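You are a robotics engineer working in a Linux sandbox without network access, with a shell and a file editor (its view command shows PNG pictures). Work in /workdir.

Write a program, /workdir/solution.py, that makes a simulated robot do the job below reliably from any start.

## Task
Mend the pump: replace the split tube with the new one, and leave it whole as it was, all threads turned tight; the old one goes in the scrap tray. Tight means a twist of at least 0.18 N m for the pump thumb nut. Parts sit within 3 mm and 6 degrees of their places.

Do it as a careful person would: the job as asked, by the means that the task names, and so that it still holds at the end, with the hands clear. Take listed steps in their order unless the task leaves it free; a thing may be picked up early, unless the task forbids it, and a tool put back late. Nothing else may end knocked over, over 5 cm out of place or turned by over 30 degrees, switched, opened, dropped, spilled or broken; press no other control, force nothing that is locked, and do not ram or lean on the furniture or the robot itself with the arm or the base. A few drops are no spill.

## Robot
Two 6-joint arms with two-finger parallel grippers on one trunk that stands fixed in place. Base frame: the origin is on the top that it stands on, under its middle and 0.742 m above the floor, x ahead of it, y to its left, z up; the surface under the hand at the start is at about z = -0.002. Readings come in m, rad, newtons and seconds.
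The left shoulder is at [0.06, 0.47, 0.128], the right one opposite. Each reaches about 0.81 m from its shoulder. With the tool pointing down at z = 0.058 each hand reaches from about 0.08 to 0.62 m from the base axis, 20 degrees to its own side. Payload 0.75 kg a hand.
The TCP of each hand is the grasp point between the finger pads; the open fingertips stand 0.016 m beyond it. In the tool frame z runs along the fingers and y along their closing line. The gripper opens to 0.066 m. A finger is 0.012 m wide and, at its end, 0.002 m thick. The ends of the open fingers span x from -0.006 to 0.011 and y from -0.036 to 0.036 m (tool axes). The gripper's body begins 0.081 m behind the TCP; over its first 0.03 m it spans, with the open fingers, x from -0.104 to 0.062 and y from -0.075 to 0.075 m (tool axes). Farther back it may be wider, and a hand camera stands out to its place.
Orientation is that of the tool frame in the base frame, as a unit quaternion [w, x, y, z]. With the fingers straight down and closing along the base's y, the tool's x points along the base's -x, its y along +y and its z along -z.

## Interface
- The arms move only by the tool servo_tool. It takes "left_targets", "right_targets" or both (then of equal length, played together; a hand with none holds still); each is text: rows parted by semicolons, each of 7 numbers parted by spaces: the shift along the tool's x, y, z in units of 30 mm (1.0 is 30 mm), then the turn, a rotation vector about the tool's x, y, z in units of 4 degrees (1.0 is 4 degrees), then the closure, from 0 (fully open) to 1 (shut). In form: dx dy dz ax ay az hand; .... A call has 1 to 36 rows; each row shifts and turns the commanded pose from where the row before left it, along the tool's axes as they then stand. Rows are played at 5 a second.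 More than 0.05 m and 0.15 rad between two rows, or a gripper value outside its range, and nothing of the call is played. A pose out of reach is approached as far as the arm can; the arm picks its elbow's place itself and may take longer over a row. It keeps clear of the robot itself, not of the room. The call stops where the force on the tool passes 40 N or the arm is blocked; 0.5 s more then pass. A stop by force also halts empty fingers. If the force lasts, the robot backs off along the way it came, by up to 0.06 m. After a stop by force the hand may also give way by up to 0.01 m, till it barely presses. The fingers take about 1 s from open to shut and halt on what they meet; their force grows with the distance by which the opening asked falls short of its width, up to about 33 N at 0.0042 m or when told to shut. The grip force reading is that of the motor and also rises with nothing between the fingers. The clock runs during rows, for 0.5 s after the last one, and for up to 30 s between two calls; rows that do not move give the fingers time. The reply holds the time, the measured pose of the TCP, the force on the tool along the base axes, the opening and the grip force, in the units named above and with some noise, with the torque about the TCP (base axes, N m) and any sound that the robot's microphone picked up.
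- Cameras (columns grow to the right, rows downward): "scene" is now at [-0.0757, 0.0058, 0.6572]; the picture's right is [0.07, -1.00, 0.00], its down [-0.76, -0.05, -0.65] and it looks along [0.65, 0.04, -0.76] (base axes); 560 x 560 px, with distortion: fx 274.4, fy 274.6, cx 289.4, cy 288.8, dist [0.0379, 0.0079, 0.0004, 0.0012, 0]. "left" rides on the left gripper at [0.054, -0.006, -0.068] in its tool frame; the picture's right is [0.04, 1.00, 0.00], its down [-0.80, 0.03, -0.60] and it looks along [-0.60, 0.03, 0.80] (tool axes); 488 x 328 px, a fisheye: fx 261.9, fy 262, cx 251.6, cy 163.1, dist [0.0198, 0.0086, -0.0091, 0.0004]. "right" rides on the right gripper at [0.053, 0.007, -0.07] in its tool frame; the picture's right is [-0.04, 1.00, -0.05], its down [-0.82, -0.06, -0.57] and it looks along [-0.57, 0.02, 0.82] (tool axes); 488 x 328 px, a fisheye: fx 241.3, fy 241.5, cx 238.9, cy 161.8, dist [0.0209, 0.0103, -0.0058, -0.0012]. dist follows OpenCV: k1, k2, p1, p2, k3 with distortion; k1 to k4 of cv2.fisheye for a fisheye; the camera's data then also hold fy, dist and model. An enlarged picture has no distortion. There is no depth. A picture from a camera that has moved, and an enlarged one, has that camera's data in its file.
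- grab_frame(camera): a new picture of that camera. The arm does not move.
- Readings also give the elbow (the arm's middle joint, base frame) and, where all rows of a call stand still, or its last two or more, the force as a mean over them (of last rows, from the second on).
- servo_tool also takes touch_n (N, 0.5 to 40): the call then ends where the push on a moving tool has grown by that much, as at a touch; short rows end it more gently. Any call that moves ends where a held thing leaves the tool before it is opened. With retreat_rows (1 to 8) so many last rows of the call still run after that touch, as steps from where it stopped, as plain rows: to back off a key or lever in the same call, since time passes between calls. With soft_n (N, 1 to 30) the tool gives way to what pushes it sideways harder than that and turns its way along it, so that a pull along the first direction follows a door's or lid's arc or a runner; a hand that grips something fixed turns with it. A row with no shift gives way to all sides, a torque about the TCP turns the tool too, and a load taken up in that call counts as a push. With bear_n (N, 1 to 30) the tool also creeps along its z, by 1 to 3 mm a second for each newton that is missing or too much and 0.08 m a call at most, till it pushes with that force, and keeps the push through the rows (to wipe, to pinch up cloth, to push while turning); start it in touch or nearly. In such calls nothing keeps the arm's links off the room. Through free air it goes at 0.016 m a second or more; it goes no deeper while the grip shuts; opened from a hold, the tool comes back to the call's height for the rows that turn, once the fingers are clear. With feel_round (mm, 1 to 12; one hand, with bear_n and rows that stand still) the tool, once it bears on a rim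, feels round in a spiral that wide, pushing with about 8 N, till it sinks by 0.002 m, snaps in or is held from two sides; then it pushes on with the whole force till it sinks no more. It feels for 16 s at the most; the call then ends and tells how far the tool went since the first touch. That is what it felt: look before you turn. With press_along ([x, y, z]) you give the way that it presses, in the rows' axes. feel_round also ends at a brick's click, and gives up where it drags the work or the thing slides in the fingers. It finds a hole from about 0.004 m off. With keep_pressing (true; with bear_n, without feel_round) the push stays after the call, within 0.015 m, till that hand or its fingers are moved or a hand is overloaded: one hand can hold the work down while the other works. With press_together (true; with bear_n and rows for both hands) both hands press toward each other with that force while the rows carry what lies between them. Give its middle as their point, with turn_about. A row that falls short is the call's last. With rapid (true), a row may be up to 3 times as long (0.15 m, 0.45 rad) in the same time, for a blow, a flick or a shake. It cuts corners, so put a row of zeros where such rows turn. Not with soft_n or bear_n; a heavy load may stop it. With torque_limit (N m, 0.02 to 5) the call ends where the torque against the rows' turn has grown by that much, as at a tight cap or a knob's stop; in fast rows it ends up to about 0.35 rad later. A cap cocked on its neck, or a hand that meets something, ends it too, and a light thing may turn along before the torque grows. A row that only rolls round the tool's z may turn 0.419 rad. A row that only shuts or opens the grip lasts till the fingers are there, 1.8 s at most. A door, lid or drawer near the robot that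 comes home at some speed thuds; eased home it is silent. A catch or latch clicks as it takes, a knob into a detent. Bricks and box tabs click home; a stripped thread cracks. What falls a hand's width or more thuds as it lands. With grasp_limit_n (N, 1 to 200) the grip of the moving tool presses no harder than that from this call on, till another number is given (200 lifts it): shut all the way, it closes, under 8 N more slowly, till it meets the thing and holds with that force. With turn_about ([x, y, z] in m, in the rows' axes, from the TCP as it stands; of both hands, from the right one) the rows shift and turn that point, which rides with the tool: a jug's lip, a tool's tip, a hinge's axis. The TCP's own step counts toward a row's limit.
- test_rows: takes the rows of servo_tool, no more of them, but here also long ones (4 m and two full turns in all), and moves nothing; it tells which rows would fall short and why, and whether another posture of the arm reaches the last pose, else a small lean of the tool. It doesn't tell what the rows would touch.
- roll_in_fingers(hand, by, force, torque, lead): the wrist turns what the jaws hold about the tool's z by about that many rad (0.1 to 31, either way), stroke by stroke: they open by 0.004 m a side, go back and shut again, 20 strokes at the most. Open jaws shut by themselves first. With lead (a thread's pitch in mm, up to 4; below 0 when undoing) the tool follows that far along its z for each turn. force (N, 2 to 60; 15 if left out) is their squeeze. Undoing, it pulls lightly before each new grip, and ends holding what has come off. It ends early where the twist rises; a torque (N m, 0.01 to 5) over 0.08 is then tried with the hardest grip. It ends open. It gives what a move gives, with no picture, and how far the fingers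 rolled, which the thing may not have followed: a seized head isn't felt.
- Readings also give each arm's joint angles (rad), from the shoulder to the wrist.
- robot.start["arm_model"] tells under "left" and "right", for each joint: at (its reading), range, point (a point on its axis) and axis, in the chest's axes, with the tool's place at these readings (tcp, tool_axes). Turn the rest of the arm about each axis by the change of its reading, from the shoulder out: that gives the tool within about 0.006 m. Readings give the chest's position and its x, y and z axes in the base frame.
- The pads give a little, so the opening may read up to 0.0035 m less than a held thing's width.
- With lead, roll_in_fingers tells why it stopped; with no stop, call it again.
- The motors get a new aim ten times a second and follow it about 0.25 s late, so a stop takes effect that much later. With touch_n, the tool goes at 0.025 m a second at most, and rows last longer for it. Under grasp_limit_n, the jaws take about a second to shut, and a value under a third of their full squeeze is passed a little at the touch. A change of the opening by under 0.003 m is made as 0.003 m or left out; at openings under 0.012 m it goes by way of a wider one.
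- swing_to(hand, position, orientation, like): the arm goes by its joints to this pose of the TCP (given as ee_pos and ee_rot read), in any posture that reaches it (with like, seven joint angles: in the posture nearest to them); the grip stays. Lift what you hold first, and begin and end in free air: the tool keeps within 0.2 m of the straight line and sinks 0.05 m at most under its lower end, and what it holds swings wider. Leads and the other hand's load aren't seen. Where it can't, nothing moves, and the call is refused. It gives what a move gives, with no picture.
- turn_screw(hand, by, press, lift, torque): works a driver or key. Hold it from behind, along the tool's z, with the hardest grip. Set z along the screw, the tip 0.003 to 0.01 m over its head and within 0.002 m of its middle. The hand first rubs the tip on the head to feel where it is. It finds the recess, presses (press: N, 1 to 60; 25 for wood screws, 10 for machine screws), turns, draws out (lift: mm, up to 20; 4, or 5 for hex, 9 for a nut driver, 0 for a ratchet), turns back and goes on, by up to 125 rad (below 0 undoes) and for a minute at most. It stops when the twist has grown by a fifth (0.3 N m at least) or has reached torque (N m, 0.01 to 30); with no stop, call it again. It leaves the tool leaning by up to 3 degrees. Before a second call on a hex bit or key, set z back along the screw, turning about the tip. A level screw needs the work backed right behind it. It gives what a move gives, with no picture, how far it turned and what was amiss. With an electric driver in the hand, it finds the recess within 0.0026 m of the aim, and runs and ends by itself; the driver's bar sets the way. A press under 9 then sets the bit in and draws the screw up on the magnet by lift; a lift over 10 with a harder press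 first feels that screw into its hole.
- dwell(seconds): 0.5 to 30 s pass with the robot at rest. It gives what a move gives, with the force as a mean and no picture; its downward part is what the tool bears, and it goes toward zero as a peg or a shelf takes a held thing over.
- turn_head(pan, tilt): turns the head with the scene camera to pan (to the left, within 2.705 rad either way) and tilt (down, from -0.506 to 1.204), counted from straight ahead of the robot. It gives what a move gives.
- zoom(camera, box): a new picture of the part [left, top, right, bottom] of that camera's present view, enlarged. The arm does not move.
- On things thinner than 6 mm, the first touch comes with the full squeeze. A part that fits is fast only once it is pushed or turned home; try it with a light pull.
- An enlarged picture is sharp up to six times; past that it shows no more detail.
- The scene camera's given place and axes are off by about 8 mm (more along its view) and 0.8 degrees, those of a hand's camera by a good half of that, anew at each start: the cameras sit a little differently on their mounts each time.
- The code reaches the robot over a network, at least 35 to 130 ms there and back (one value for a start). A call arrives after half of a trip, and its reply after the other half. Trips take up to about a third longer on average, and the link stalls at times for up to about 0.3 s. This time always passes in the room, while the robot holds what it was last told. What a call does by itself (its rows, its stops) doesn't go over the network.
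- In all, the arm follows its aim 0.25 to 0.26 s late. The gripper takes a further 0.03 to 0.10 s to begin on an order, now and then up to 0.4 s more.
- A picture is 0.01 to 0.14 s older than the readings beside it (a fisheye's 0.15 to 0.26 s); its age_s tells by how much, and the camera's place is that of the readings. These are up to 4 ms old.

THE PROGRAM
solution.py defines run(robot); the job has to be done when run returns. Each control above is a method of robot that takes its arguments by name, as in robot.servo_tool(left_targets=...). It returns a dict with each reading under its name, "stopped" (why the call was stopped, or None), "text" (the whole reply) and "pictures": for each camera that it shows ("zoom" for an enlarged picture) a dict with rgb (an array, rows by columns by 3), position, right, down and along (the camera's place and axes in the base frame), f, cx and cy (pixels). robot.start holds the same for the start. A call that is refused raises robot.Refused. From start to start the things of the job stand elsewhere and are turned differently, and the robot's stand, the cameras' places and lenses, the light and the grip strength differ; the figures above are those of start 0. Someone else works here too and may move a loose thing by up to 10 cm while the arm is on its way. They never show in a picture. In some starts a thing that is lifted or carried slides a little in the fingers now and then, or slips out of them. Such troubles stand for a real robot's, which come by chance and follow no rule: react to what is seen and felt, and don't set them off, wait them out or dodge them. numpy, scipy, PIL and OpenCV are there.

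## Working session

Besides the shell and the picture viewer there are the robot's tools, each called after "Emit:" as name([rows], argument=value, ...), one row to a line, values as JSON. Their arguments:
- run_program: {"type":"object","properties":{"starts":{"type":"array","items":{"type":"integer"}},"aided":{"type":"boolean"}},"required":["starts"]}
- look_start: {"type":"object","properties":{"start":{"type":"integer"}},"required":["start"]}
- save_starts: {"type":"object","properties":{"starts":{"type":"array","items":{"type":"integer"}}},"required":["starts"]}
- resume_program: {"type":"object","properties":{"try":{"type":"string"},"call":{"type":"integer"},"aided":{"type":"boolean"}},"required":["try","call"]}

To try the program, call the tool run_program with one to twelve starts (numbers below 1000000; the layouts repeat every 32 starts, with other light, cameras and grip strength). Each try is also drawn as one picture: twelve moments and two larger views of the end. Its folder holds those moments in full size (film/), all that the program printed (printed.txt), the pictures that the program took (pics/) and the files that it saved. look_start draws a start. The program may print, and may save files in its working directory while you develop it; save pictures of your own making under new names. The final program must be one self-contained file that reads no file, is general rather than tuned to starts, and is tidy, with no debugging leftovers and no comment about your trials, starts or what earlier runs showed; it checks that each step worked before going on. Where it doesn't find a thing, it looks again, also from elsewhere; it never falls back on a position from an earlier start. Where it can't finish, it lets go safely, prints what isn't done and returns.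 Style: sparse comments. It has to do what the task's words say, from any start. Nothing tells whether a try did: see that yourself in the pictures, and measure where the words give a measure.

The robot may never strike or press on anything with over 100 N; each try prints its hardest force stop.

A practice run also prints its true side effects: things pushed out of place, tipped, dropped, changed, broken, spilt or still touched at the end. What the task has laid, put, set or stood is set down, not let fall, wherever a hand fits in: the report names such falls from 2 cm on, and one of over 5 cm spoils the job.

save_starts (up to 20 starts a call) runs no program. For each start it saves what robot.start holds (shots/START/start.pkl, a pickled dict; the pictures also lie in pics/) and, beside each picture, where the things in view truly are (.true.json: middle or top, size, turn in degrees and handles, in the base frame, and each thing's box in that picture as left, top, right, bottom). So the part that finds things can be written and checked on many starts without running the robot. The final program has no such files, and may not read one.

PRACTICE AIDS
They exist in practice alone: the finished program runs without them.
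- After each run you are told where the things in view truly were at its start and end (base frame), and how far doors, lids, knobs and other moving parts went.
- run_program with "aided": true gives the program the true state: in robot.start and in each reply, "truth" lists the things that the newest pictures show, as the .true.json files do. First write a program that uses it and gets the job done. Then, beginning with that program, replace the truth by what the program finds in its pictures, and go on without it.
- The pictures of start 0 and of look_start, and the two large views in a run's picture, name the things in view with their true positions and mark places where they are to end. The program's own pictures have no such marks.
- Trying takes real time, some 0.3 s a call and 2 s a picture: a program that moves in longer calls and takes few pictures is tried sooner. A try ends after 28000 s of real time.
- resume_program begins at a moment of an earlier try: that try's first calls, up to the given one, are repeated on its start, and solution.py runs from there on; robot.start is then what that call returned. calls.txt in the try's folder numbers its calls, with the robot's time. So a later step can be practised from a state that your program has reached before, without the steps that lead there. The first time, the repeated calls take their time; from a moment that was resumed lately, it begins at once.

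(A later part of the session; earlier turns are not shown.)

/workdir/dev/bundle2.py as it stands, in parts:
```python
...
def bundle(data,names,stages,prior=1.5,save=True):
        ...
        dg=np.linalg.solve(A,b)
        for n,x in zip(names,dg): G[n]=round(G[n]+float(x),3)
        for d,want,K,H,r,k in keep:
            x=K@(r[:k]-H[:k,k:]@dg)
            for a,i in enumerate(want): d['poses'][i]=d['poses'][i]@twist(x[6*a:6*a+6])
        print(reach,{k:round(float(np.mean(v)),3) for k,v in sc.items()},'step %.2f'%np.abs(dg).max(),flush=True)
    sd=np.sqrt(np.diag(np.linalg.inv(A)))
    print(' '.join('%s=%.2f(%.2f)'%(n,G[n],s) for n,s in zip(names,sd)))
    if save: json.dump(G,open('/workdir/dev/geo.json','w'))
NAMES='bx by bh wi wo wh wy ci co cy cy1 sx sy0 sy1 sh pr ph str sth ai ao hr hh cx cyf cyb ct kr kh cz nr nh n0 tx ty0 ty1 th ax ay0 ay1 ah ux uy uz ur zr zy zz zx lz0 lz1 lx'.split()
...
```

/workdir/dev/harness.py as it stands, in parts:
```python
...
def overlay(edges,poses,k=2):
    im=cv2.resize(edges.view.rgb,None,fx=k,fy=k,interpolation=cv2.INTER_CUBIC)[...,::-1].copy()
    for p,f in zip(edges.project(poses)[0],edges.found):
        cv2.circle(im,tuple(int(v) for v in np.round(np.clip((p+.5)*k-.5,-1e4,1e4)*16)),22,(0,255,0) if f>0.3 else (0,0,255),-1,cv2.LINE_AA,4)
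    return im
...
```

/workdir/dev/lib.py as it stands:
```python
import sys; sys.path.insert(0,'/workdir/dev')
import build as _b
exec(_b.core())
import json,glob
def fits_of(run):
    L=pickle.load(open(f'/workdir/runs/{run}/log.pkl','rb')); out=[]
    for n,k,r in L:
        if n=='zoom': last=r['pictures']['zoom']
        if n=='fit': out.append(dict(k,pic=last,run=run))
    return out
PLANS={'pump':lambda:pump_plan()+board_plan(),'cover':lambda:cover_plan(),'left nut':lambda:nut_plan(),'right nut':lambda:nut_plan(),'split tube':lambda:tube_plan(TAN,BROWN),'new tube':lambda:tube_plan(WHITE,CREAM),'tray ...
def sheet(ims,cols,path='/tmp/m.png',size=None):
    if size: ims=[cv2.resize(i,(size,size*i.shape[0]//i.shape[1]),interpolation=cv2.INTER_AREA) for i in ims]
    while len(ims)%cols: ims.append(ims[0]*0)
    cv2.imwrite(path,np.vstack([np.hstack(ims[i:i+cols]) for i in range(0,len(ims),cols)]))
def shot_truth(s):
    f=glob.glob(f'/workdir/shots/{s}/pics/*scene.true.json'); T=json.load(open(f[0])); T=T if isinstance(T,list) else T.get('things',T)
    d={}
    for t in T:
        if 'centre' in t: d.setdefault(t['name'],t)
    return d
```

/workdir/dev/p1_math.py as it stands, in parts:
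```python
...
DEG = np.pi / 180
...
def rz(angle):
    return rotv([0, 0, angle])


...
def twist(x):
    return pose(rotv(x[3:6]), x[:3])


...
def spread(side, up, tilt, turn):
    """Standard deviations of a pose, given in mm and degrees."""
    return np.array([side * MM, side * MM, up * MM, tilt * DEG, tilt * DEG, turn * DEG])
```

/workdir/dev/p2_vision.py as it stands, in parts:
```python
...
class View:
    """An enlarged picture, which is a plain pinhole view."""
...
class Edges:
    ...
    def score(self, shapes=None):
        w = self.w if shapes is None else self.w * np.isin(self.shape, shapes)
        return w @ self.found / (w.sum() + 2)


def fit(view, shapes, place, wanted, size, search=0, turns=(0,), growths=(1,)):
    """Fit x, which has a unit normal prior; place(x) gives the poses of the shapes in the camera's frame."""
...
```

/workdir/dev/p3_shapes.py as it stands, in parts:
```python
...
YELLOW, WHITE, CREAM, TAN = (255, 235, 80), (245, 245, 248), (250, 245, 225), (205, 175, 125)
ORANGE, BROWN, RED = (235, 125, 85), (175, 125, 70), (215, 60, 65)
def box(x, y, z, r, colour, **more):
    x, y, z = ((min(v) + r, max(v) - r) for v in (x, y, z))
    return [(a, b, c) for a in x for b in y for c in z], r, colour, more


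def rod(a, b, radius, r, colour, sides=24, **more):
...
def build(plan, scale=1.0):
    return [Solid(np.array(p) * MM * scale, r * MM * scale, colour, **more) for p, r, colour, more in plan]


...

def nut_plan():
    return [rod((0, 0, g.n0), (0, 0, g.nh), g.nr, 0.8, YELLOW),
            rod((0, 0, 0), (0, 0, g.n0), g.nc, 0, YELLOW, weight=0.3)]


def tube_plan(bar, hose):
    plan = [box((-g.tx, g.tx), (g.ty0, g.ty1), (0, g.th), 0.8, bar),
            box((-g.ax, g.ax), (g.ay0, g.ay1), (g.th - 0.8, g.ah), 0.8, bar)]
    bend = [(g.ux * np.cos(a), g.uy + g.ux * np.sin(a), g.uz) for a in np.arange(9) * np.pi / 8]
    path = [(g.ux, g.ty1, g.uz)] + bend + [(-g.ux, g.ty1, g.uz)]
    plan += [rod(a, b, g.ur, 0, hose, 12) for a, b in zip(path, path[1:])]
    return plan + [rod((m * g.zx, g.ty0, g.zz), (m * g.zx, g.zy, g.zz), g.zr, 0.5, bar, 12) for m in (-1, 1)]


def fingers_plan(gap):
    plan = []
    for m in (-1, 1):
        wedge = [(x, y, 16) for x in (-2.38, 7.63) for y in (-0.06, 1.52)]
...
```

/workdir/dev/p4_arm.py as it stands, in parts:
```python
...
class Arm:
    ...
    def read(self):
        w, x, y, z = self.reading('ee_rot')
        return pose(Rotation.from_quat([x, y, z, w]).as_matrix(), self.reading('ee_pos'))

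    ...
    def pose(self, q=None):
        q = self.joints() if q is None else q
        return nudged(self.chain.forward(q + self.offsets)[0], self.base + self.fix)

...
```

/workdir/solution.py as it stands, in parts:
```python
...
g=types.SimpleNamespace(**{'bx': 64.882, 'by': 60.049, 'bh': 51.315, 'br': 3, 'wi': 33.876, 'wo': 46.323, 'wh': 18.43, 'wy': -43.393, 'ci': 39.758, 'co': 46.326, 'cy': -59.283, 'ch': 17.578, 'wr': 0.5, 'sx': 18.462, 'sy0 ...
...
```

```bash
cd /workdir && cat dev/t7.py | tail -n 22 && sed -n 52,130p runs/011_start0/debug.txt | cut -c1-230; cat runs/011_start0/printed.txt | tail -5
```

```text
    nut=w.nuts[1]; arm=w.right
    def L():
        look(w,arm,{w.pump:spread(2,.01,.01,1),nut:spread(.1,3,.1,.1)},[w.cover,w.old,w.nuts[0]]); debug('nut height',nut.local[2,3]/w.mm); truth('pump thumb nut')
    st(arm,'start')
    def trim():
        goal=nut.pose()[:3,3]+[0,0,5.5*MM+TIP]
        e=goal-arm.pose()[:3,3]
        J=arm.chain.forward(arm.aim)[1]
        arm.send([arm.aim+np.linalg.solve(J,np.r_[e*[.5,.5,.9],0,0,0])])
    for i in range(11):
        arm.grip(0.034); 
        roll(arm,-2.8-arm.aim[5]); trim(); st(arm,'back')
        arm.grip(0,grasp_limit_n=10); st(arm,'shut')
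        checkpoint(w,f't{i}')
        r=roll(arm,5.6,rate=0.3,torque_limit=0.08); st(arm,'done')
        L()
        if r['stopped']: break
    checkpoint(w,f'snug')
    arm.grip(0.034); roll(arm,-1-arm.aim[5]); trim(); L(); arm.grip(0,grasp_limit_n=200)
    for i in range(40):
        r=roll(arm,0.03); st(arm,'more')
        if i%8==7: L()
[132 252s] shut q5 -2.794 lead [-1. -7.  7.  4.  3. -6.] p [327.3 -27.1 111. ] F [-1.7, -2.3, 0.2] T [0.15, -0.09, -0.01] gap 0.025
[132 252s] CHECKPOINT t7
[133 258s] done q5 2.793 lead [-1. -7.  4.  1.  5.  7.] p [326.9 -27.  110.4] F [1.8, 0.8, 1.3] T [-0.02, 0.09, 0.13] gap 0.025
[134 258s] fit 30 right 0.57 cam [-0.1 -0.1  0.9  0.2 -0.4  0. ] pump 0.79 [-0.1  0.2 -0.  -0.  -0.  -0.2] right nut 0.75 [ 0.   0.  -0.6 -0.   0.   0. ] cover 0.76  split tube 0.26  left nut 0.00 
[134 258s] nut height 23.481
[134 258s] TRUTH pump thumb nut [([0.3, 0.07, 0.09], -77.0, 0, [0.083, 0.097]), ([0.323, -0.031, 0.091], -18.0, 0, [0.084, 0.098])]
[137 264s] back q5 -2.791 lead [-0. -6. 10.  5. -7. -8.] p [326.6 -28.4 110.8] F [0.2, -0.7, -0.7] T [-0.05, -0.04, -0.13] gap 0.034
[138 266s] shut q5 -2.791 lead [-1. -6.  9.  4. -4. -8.] p [326.7 -27.8 110.4] F [1.1, 1.4, 1.4] T [-0.08, 0.01, -0.11] gap 0.025
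[138 266s] CHECKPOINT t8
[139 273s] STOPPED servo_tool stopped in row 17 (right hand): the torque grew by the amount asked; the commanded pose is now the measured one
[139 273s] REPLY servo_tool {'stopped in row 17 (right hand)': 'the torque grew by the amount asked; the commanded pose is now the measured one'}
[139 273s] done q5 1.979 lead [0. 0. 0. 0. 0. 0.] p [325.8 -27.1 109.9] F [-1.2, -2.8, -0.2] T [-0.07, -0.04, -0.15] gap 0.025
[140 273s] fit 31 right 0.50 cam [ 0.1  0.   0.6  0.1  0.1 -0.1] pump 0.56 [ 0.  -0.2 -0.   0.  -0.   0.5] right nut 0.67 [ 0.   0.  -0.7 -0.   0.  -0. ] cover 0.56  split tube 0.32  left nut 0.00 
[140 273s] nut height 22.749
[140 273s] TRUTH pump thumb nut [([0.3, 0.07, 0.09], -77.0, 0, [0.083, 0.097]), ([0.323, -0.031, 0.09], 72.0, 0, [0.083, 0.097])]
[140 273s] CHECKPOINT snug
[144 277s] fit 32 right 0.61 cam [ 0.2 -0.5  1.  -0.3 -0.3 -0. ] pump 0.48 [-0.9 -0.2 -0.  -0.   0.   0.1] right nut 0.62 [ 0.   0.  -0.5 -0.   0.   0. ] cover 0.84  split tube 0.31  left nut 0.81 
[144 277s] nut height 22.249
[144 277s] TRUTH pump thumb nut [([0.3, 0.07, 0.09], -77.0, 0, [0.083, 0.097]), ([0.323, -0.031, 0.09], 72.0, 0, [0.083, 0.097])]
[146 280s] more q5 -0.983 lead [-1. -1.  5.  4. -3. 13.] p [326.5 -27.5 109. ] F [-1.7, -3.5, 0.2] T [0.12, 0.12, 0.25] gap 0.025
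[147 281s] more q5 -0.962 lead [-1. -0.  4.  4. -2. 22.] p [326.5 -27.5 109. ] F [0.3, -1.9, 0.0] T [-0.14, 0.05, 0.3] gap 0.025
[148 282s] more q5 -0.932 lead [-1. -1.  5.  3. -3. 22.] p [326.5 -27.5 109. ] F [-0.9, -2.1, -0.5] T [-0.01, -0.03, 0.33] gap 0.025
[149 282s] more q5 -0.897 lead [-1. -0.  4.  4. -2. 18.] p [326.6 -27.5 109. ] F [3.6, 5.6, 2.2] T [-0.2, 0.26, 0.32] gap 0.025
[150 283s] more q5 -0.873 lead [-1. -1.  4.  3. -3. 24.] p [326.4 -27.5 108.9] F [4.4, 6.9, 2.9] T [-0.19, 0.24, 0.28] gap 0.025
[151 284s] more q5 -0.840 lead [-1.  0.  3.  3. -0. 20.] p [326.5 -27.2 108.9] F [3.9, 7.3, 4.2] T [-0.19, 0.25, 0.37] gap 0.025
[152 285s] more q5 -0.812 lead [-1.  0.  3.  2.  0. 23.] p [326.4 -27.1 108.9] F [3.5, 5.6, 3.8] T [-0.09, -0.08, 0.4] gap 0.025
[153 286s] more q5 -0.780 lead [-2.  0.  3.  4.  1. 21.] p [326.3 -27.  108.9] F [6.0, 11.3, 5.7] T [-0.16, 0.18, 0.35] gap 0.025
[154 286s] fit 33 right 0.59 cam [-0.  -0.3  1.  -0.3 -0.2  0.1] pump 0.49 [-0.6  0.2 -0.  -0.   0.  -0.5] right nut 0.61 [-0.   0.  -0.2 -0.  -0.  -0. ] cover 0.71  split tube 0.34  left nut 0.78 
[154 286s] nut height 22.058
[154 286s] TRUTH pump thumb nut [([0.301, 0.071, 0.09], -78.0, 0, [0.083, 0.097]), ([0.323, -0.031, 0.09], 62.0, 0, [0.083, 0.097])]
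[155 287s] more q5 -0.748 lead [-2.  1.  3.  4.  2. 19.] p [326.1 -26.8 109. ] F [-0.3, 0.5, -0.1] T [0.14, -0.07, 0.32] gap 0.025
[156 288s] more q5 -0.717 lead [-2.  1.  2.  4.  1. 17.] p [326.1 -27.  109. ] F [3.5, 7.1, 1.9] T [-0.14, 0.0, 0.31] gap 0.025
[157 289s] more q5 -0.691 lead [-2.  0.  3.  4.  0. 21.] p [326.1 -27.1 109. ] F [1.7, 3.7, 0.5] T [-0.06, -0.02, 0.36] gap 0.025
[158 289s] more q5 -0.660 lead [-1.  1.  3.  2.  1. 20.] p [326.2 -26.9 109.1] F [5.2, 8.1, 3.0] T [-0.08, 0.03, 0.33] gap 0.025
[159 290s] more q5 -0.632 lead [-1.  0.  3.  3.  0. 22.] p [326.2 -27.1 109. ] F [0.1, -1.5, 0.5] T [0.14, 0.0, 0.4] gap 0.025
[160 291s] more q5 -0.606 lead [-1.  0.  3.  3. -0. 26.] p [326.1 -27.2 109. ] F [2.8, 2.9, 2.1] T [-0.08, -0.03, 0.42] gap 0.025
[161 292s] more q5 -0.576 lead [-1.  0.  3.  2.  0. 27.] p [326.2 -27.1 109. ] F [4.8, 4.4, 0.6] T [0.01, 0.08, 0.46] gap 0.025
[162 293s] more q5 -0.547 lead [-1.  0.  3.  2.  0. 27.] p [326.2 -27.2 109. ] F [3.5, 3.6, 0.3] T [-0.13, -0.04, 0.44] gap 0.025
[163 293s] fit 34 right 0.66 cam [-0.  -0.1  0.7 -0.3 -0.   0. ] pump 0.55 [-0.1  0.1 -0.   0.   0.  -0.2] right nut 0.55 [ 0.   0.   0.2 -0.   0.   0. ] cover 0.86  split tube 0.62  left nut 0.61 
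[163 293s] nut height 22.222
[163 293s] TRUTH pump thumb nut [([0.301, 0.071, 0.09], -78.0, 0, [0.083, 0.097]), ([0.323, -0.031, 0.09], 59.0, 0, [0.083, 0.097])]
[164 294s] more q5 -0.518 lead [-1.  1.  3.  2.  1. 29.] p [326.3 -26.8 108.8] F [5.9, 7.1, 2.8] T [-0.12, 0.09, 0.5] gap 0.025
[165 295s] more q5 -0.485 lead [-1.  1.  3.  2.  0. 25.] p [326.3 -26.9 108.8] F [5.1, 6.0, 2.7] T [0.07, -0.06, 0.51] gap 0.024
[166 296s] more q5 -0.459 lead [-1.  1.  3.  2.  0. 29.] p [326.3 -26.9 108.8] F [5.4, 7.3, 2.9] T [-0.08, -0.03, 0.49] gap 0.024
[167 296s] more q5 -0.422 lead [-1.  1.  3.  3.  0. 22.] p [326.3 -26.9 108.7] F [6.1, 9.6, 4.8] T [-0.12, 0.2, 0.54] gap 0.024
[168 297s] more q5 -0.400 lead [-1.  0.  3.  3.  0. 30.] p [326.4 -26.9 108.7] F [3.2, 4.5, 2.4] T [-0.05, -0.03, 0.58] gap 0.024
[169 298s] more q5 -0.365 lead [-1.  0.  3.  3.  1. 25.] p [326.5 -26.8 108.7] F [2.8, 2.2, 1.9] T [-0.02, -0.05, 0.48] gap 0.024
[170 299s] more q5 -0.338 lead [-0.  1.  3.  2.  1. 29.] p [326.5 -26.9 108.8] F [2.2, 3.4, 0.9] T [-0.11, 0.02, 0.5] gap 0.024
[171 300s] more q5 -0.307 lead [-0.  0.  3.  2.  0. 27.] p [326.5 -27.  108.7] F [2.3, 4.1, 0.9] T [-0.09, 0.08, 0.46] gap 0.024
[172 300s] fit 35 right 0.70 cam [-0.1 -0.   0.4 -0.  -0.   0. ] pump 0.57 [-0.   0.2 -0.  -0.   0.  -0. ] right nut 0.66 [ 0.   0.  -0.2 -0.   0.   0. ] cover 0.93  split tube 0.67  left nut 0.00 
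[172 300s] nut height 21.975
[172 300s] TRUTH pump thumb nut [([0.301, 0.071, 0.09], -78.0, 0, [0.083, 0.097]), ([0.323, -0.031, 0.09], 52.0, 0, [0.083, 0.097])]
[173 301s] more q5 -0.275 lead [-0.  1.  2.  2.  1. 25.] p [326.4 -27.  108.3] F [6.0, 10.6, 6.5] T [-0.08, 0.29, 0.37] gap 0.024
[174 302s] more q5 -0.242 lead [-0.  1.  2.  2.  1. 22.] p [326.4 -27.  108.3] F [1.8, 3.2, 1.3] T [0.1, 0.04, 0.34] gap 0.024
[175 303s] more q5 -0.213 lead [-0.  1.  2.  2. -0. 24.] p [326.4 -27.3 108.4] F [-3.4, -7.9, -0.6] T [0.18, -0.06, 0.34] gap 0.024
[176 303s] more q5 -0.179 lead [-0.  1.  2.  3. -0. 19.] p [326.4 -27.3 108.3] F [3.8, 5.1, 1.6] T [-0.1, 0.24, 0.39] gap 0.024
[177 304s] more q5 -0.154 lead [ 0.  1.  2.  2.  0. 24.] p [326.4 -27.2 108.3] F [1.3, 1.4, -0.3] T [0.12, -0.01, 0.32] gap 0.025
[178 305s] more q5 -0.121 lead [ 0.  2. -1.  2.  3. 22.] p [326.4 -27.3 108.3] F [1.3, 0.0, -0.5] T [0.13, 0.04, 0.4] gap 0.024
[179 306s] more q5 -0.097 lead [-0.  1.  1.  3. -0. 27.] p [326.3 -27.4 108.3] F [-0.1, -2.4, 0.4] T [0.01, -0.09, 0.46] gap 0.024
[180 307s] more q5 -0.067 lead [-0.  1.  2.  3. -2. 27.] p [326.2 -27.5 108.3] F [3.5, 5.1, 3.5] T [0.07, 0.07, 0.51] gap 0.024
[181 307s] fit 36 right 0.66 cam [-0.1 -0.   0.4 -0.   0.1  0. ] pump 0.50 [-0.   0.1 -0.   0.   0.  -0. ] right nut 0.73 [ 0.   0.   0.3 -0.   0.  -0. ] cover 0.87  split tube 0.65  left nut 0.00 
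[181 307s] nut height 22.309
[181 307s] TRUTH pump thumb nut [([0.301, 0.071, 0.09], -78.0, 0, [0.083, 0.097]), ([0.323, -0.031, 0.09], 51.0, 0, [0.083, 0.097])]
[182 308s] more q5 -0.037 lead [-1.  1.  2.  3. -3. 27.] p [326.1 -27.8 108.3] F [4.0, 4.1, 3.2] T [0.12, 0.09, 0.56] gap 0.025
[183 309s] more q5 -0.007 lead [-1.  1.  2.  4. -4. 27.] p [326.  -27.9 108.3] F [3.3, 4.1, 4.7] T [0.12, 0.1, 0.62] gap 0.025
[184 310s] more q5 0.021 lead [-0.  1.  2.  4. -5. 30.] p [326.2 -28.3 108.4] F [3.1, 4.8, 4.9] T [0.13, 0.13, 0.59] gap 0.025
[185 311s] more q5 0.051 lead [-1.  1.  2.  5. -6. 29.] p [326.1 -28.5 108.4] F [3.6, 4.4, 3.6] T [0.11, 0.18, 0.59] gap 0.025
[186 312s] more q5 0.089 lead [-1.  1.  2.  5. -7. 21.] p [325.9 -28.6 108.4] F [-0.4, -2.0, 2.9] T [0.1, 0.12, 0.58] gap 0.025
[187 312s] more q5 0.118 lead [-2.  2. -0.  6. -6. 22.] p [325.5 -28.7 108.4] F [5.8, 8.0, 6.4] T [-0.14, 0.17, 0.55] gap 0.025
[188 313s] more q5 0.143 lead [-2.  2. -0.  5. -7. 28.] p [325.3 -28.8 108.4] F [4.7, 4.4, 5.6] T [0.08, 0.07, 0.57] gap 0.025
[189 314s] more q5 0.178 lead [-1.  2. -1.  4. -8. 22.] p [325.  -29.  108.4] F [2.8, 5.4, 6.4] T [0.11, -0.07, 0.33] gap 0.025
[190 314s] fit 37 right 0.64 cam [-0.2 -0.1  0.5 -0.1  0.1  0. ] pump 0.51 [-0.   0.4 -0.   0.   0.  -0.1] right nut 0.75 [ 0.  0.  0. -0.  0. -0.] cover 0.74  split tube 0.69  left nut 0.00 
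[190 314s] nut height 22.316
[190 314s] TRUTH pump thumb nut [([0.301, 0.071, 0.09], -78.0, 0, [0.083, 0.097]), ([0.323, -0.031, 0.09], 49.0, 0, [0.083, 0.097])]
[190 314s] real time 306 cpu 3
[190 314s] TRUTH pump thumb nut [([0.301, 0.071, 0.09], -78.0, 0, [0.083, 0.097]), ([0.323, -0.031, 0.09], 49.0, 0, [0.083, 0.097])]
[190 314s] real time 306 cpu 3
```

```bash
cd /workdir && python3 - <<'E'
import re,json
s=open('dev/p3_shapes.py').read()
a=s.index('def nut_plan'); b=s.index('def tube_plan')
s=s[:a]+'''def nut_plan():
    lobe = [(-15, g.nv), (-5.5, g.nr), (5.5, g.nr), (15, g.nv)]
    plan = [([rz((first + a + b) * DEG) @ [r, 0, z] for a in range(0, 360, 90) for b, r in lobe for z in (g.n0, g.nh)],
             0, YELLOW, {}) for first in (0, 30, 60)]
    return plan + [rod((0, 0, 0), (0, 0, g.n0), g.nc, 0, YELLOW, 12, weight=0.3),
                   rod((0, 0, -0.1), (0, 0, g.nh + 0.1), g.nhole, 0, (170, 140, 50), 12)]


def tray_plan():
    plan = [box((-g.rx, g.rx), (-g.ry, g.ry), (0, 4), 0, RED)]
    for m in (-1, 1):
        plan += [box((m * (g.rx - 3), m * g.rx), (-g.ry, g.ry), (0, 25), 0.5, RED),
                 box((-g.rx, g.rx), (m * (g.ry - 3), m * g.ry), (0, 25), 0.5, RED)]
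    return plan


'''+s[b:]
open('dev/p3_shapes.py','w').write(s)
G=json.load(open('dev/geo.json')); G.update(nv=12.2,nr=13.0,nhole=3.8,rx=75,ry=80); json.dump(G,open('dev/geo.json','w'))
E
cat > /tmp/n1.py <<'E'
import sys; sys.path.insert(0,'/workdir/dev')
from bundle2 import *
data=pickle.load(open('/workdir/dev/d012.pkl','rb'))
ims=[]; use=[]
for d in data:
    s=d['scale']; shapes=[build(PLANS[n](),s) for n in d['names']]+[build(fingers_plan(x)) for x in d['gaps']]
    v=View(d['pic']); ok=False
    for i,n in enumerate(d['names']):
        if 'nut' not in n or not(d['holders'][i]=='pump' and 'pump' in d['scores'] or n in d['scores']): continue
        best=None
        for y in (0,15):
            P=list(d['poses']); sg=spread(.5,.7,.3,8)
            def place(x):
                Q=list(P); Q[i]=P[i]@pose(rz(y*DEG))@twist(x*sg); return Q
            try: x,E=fit(v,shapes,place,[i],6)
            except Trouble: continue
            if best is None or E.score()>best[0]: best=(E.score(),place(x)[i],y,x*sg/spread(1,1,1,1))
            if y==0: s0=E.score()
        if best: d['poses'][i]=best[1]; d['scores'][n]=best[0]; ok=True; 
        if best and d['run'].endswith('t0'): print(d['n'],n,'%.2f %.2f'%(s0,E.score()),best[3])
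    if ok: use.append(d)
bundle(use,'nr nv nh n0 nhole'.split(),[(6,1),(4,.7),(3,.7),(2.5,.7)])
for d in use:
    if d['n']<10 and 'rel' in d: print(d['run'],d['n'],[(k,round(float(25+v[2])/d['scale'],1)) for k,v in d['rel'].items() if 'nut' in k],end='; ')
sheet([overlay(d['E'],d['poses']) for d in use if d['n'] in (11,23,35,36)][:6],3,size=640)
E
python3 /tmp/n1.py
```

```text
2 left nut 0.84 0.82 [  0.1  -0.   -0.1   0.    0.  -14. ]
2 right nut 0.85 0.89 [ 0.  -0.  -0.1  0.   0.  -8.1]
3 left nut 0.85 0.85 [ -0.    0.   -0.3  -0.   -0.  -13.4]
3 right nut 0.86 0.86 [ 0.1 -0.1  0.   0.   0.   4.7]
4 left nut 0.82 0.84 [-0.   0.  -0.2  0.  -0.   0.9]
4 right nut 0.81 0.79 [ 0.1 -0.   0.  -0.   0.   2.3]
5 left nut 0.84 0.89 [-0.   0.  -0.2  0.   0.  -1.4]
5 right nut 0.63 0.52 [ 0.1 -0.   0.2 -0.   0.   2.7]
6 left nut 0.82 0.89 [-0.1 -0.  -0.   0.  -0.   0.4]
6 right nut 0.81 0.81 [-0.   0.  -0.2 -0.  -0.   4.6]
7 left nut 0.53 0.86 [-0.1  0.1  0.1 -0.  -0.  -0.5]
7 right nut 0.83 0.82 [ 0.   0.  -0.2 -0.   0.   5.6]
8 left nut 0.53 0.84 [-0.1 -0.   0.1  0.  -0.  -0.3]
8 right nut 0.79 0.79 [  0.   -0.   -0.3   0.    0.  -10. ]
9 left nut 0.78 0.85 [-0.1 -0.1  0.  -0.  -0.  -1.8]
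9 right nut 0.94 0.86 [-0.1  0.  -0.1 -0.  -0.   3.9]
10 left nut 0.86 0.91 [ 0.2 -0.  -0.4 -0.   0.   0.2]
10 right nut 0.69 0.64 [ 0.  -0.  -0.1 -0.   0.   0.9]
11 left nut 0.64 0.65 [ 0.3 -0.1 -0.2 -0.   0.   0.1]
11 right nut 0.60 0.62 [ 0.  -0.   0.   0.  -0.  -3.4]
12 left nut 0.79 0.78 [-0.1  0.1 -0.   0.  -0.   2. ]
16 left nut 0.83 0.75 [-0.2  0.1 -0.2 -0.  -0.   4.3]
20 left nut 0.78 0.77 [-0.1  0.2 -0.1  0.  -0.   6.6]
25 right nut 0.84 0.84 [-0.1  0.2 -0.3 -0.  -0.  -8.7]
29 right nut 0.78 0.76 [-0.  -0.1 -0.3  0.   0.  -6.9]
33 right nut 0.76 0.76 [-0.2 -0.2 -0.3  0.  -0.  10.4]
35 right nut 0.55 0.54 [ 0.3 -0.3 -0.1  0.1 -0.  -2. ]
36 right nut 0.75 0.21 [ 0.2 -0.7 -1.2  0.1  0.  -0.1]
6 {'pump': 0.684, 'cover': 0.786, 'left nut': 0.757, 'right nut': 0.574, 'split tube': 0.561} step 0.30
4 {'pump': 0.699, 'cover': 0.801, 'left nut': 0.776, 'right nut': 0.585, 'split tube': 0.589} step 0.07
3 {'pump': 0.699, 'cover': 0.803, 'left nut': 0.777, 'right nut': 0.588, 'split tube': 0.588} step 0.07
2.5 {'pump': 0.698, 'cover': 0.802, 'left nut': 0.769, 'right nut': 0.591, 'split tube': 0.587} step 0.06
nr=12.97(0.01) nv=12.17(0.02) nh=12.99(0.22) n0=3.62(0.22) nhole=3.80(0.03)
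012_start0 2 [('left nut', 23.5), ('right nut', 24.8)]; 012_start0 3 [('left nut', 23.7), ('right nut', 24.6)]; 012_start0 4 [('left nut', 23.5), ('right nut', 24.8)]; 012_start0 5 [('left nut', 23.8), ('right nut', 24.7)]; 012_start0 6 [('left nut', 23.7), ('right nut', 24.4)]; 012_start0 7 [('left nut', 23.0), ('right nut', 24.7)]; 012_start0 8 [('left nut', 23.6), ('right nut', 24.8)]; 012_start0 9 [('left nut', 23.6), ('right nut', 24.7)]; 012_start2 2 [('left nut', 23.8), ('right nut', 24.2)]; 012_start2 3 [('left nut', 23.8), ('right nut', 24.2)]; 012_start2 4 [('left nut', 23.3), ('right nut', 24.2)]; 012_start2 5 [('left nut', 24.1), ('right nut', 24.2)]; 012_start2 6 [('left nut', 23.5), ('right nut', 24.3)]; 012_start2 7 [('left nut', 24.7), ('right nut', 24.1)]; 012_start2 8 [('left nut', 23.6), ('right nut', 24.1)]; 012_start2 9 [('left nut', 23.6), ('right nut', 24.1)]; 012_start5 2 [('left nut', 23.9), ('right nut', 25.0)]; 012_start5 3 [('left nut', 24.2), ('right nut', 24.9)]; 012_start5 4 [('left nut', 23.8), ('right nut', 25.0)]; 012_start5 5 [('left nut', 24.2), ('right nut', 24.9)]; 012_start5 6 [('left nut', 23.8), ('right nut', 24.4)]; 012_start5 7 [('left nut', 25.3), ('right nut', 24.9)]; 012_start5 8 [('left nut', 23.9), ('right nut', 24.8)]; 012_start5 9 [('left nut', 23.9), ('right nut', 25.0)]; 012_start8 2 [('left nut', 23.9), ('right nut', 25.1)]; 012_start8 3 [('left nut', 23.9), ('right nut', 25.1)]; 012_start8 4 [('left nut', 23.7), ('right nut', 24.9)]; 012_start8 5 [('left nut', 24.5), ('right nut', 25.1)]; 012_start8 6 [('left nut', 23.8), ('right nut', 24.6)]; 012_start8 7 [('left nut', 24.3), ('right nut', 25.1)]; 012_start8 8 [('left nut', 24.0), ('right nut', 25.0)]; 012_start8 9 [('left nut', 24.1), ('right nut', 25.1)]; 
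```

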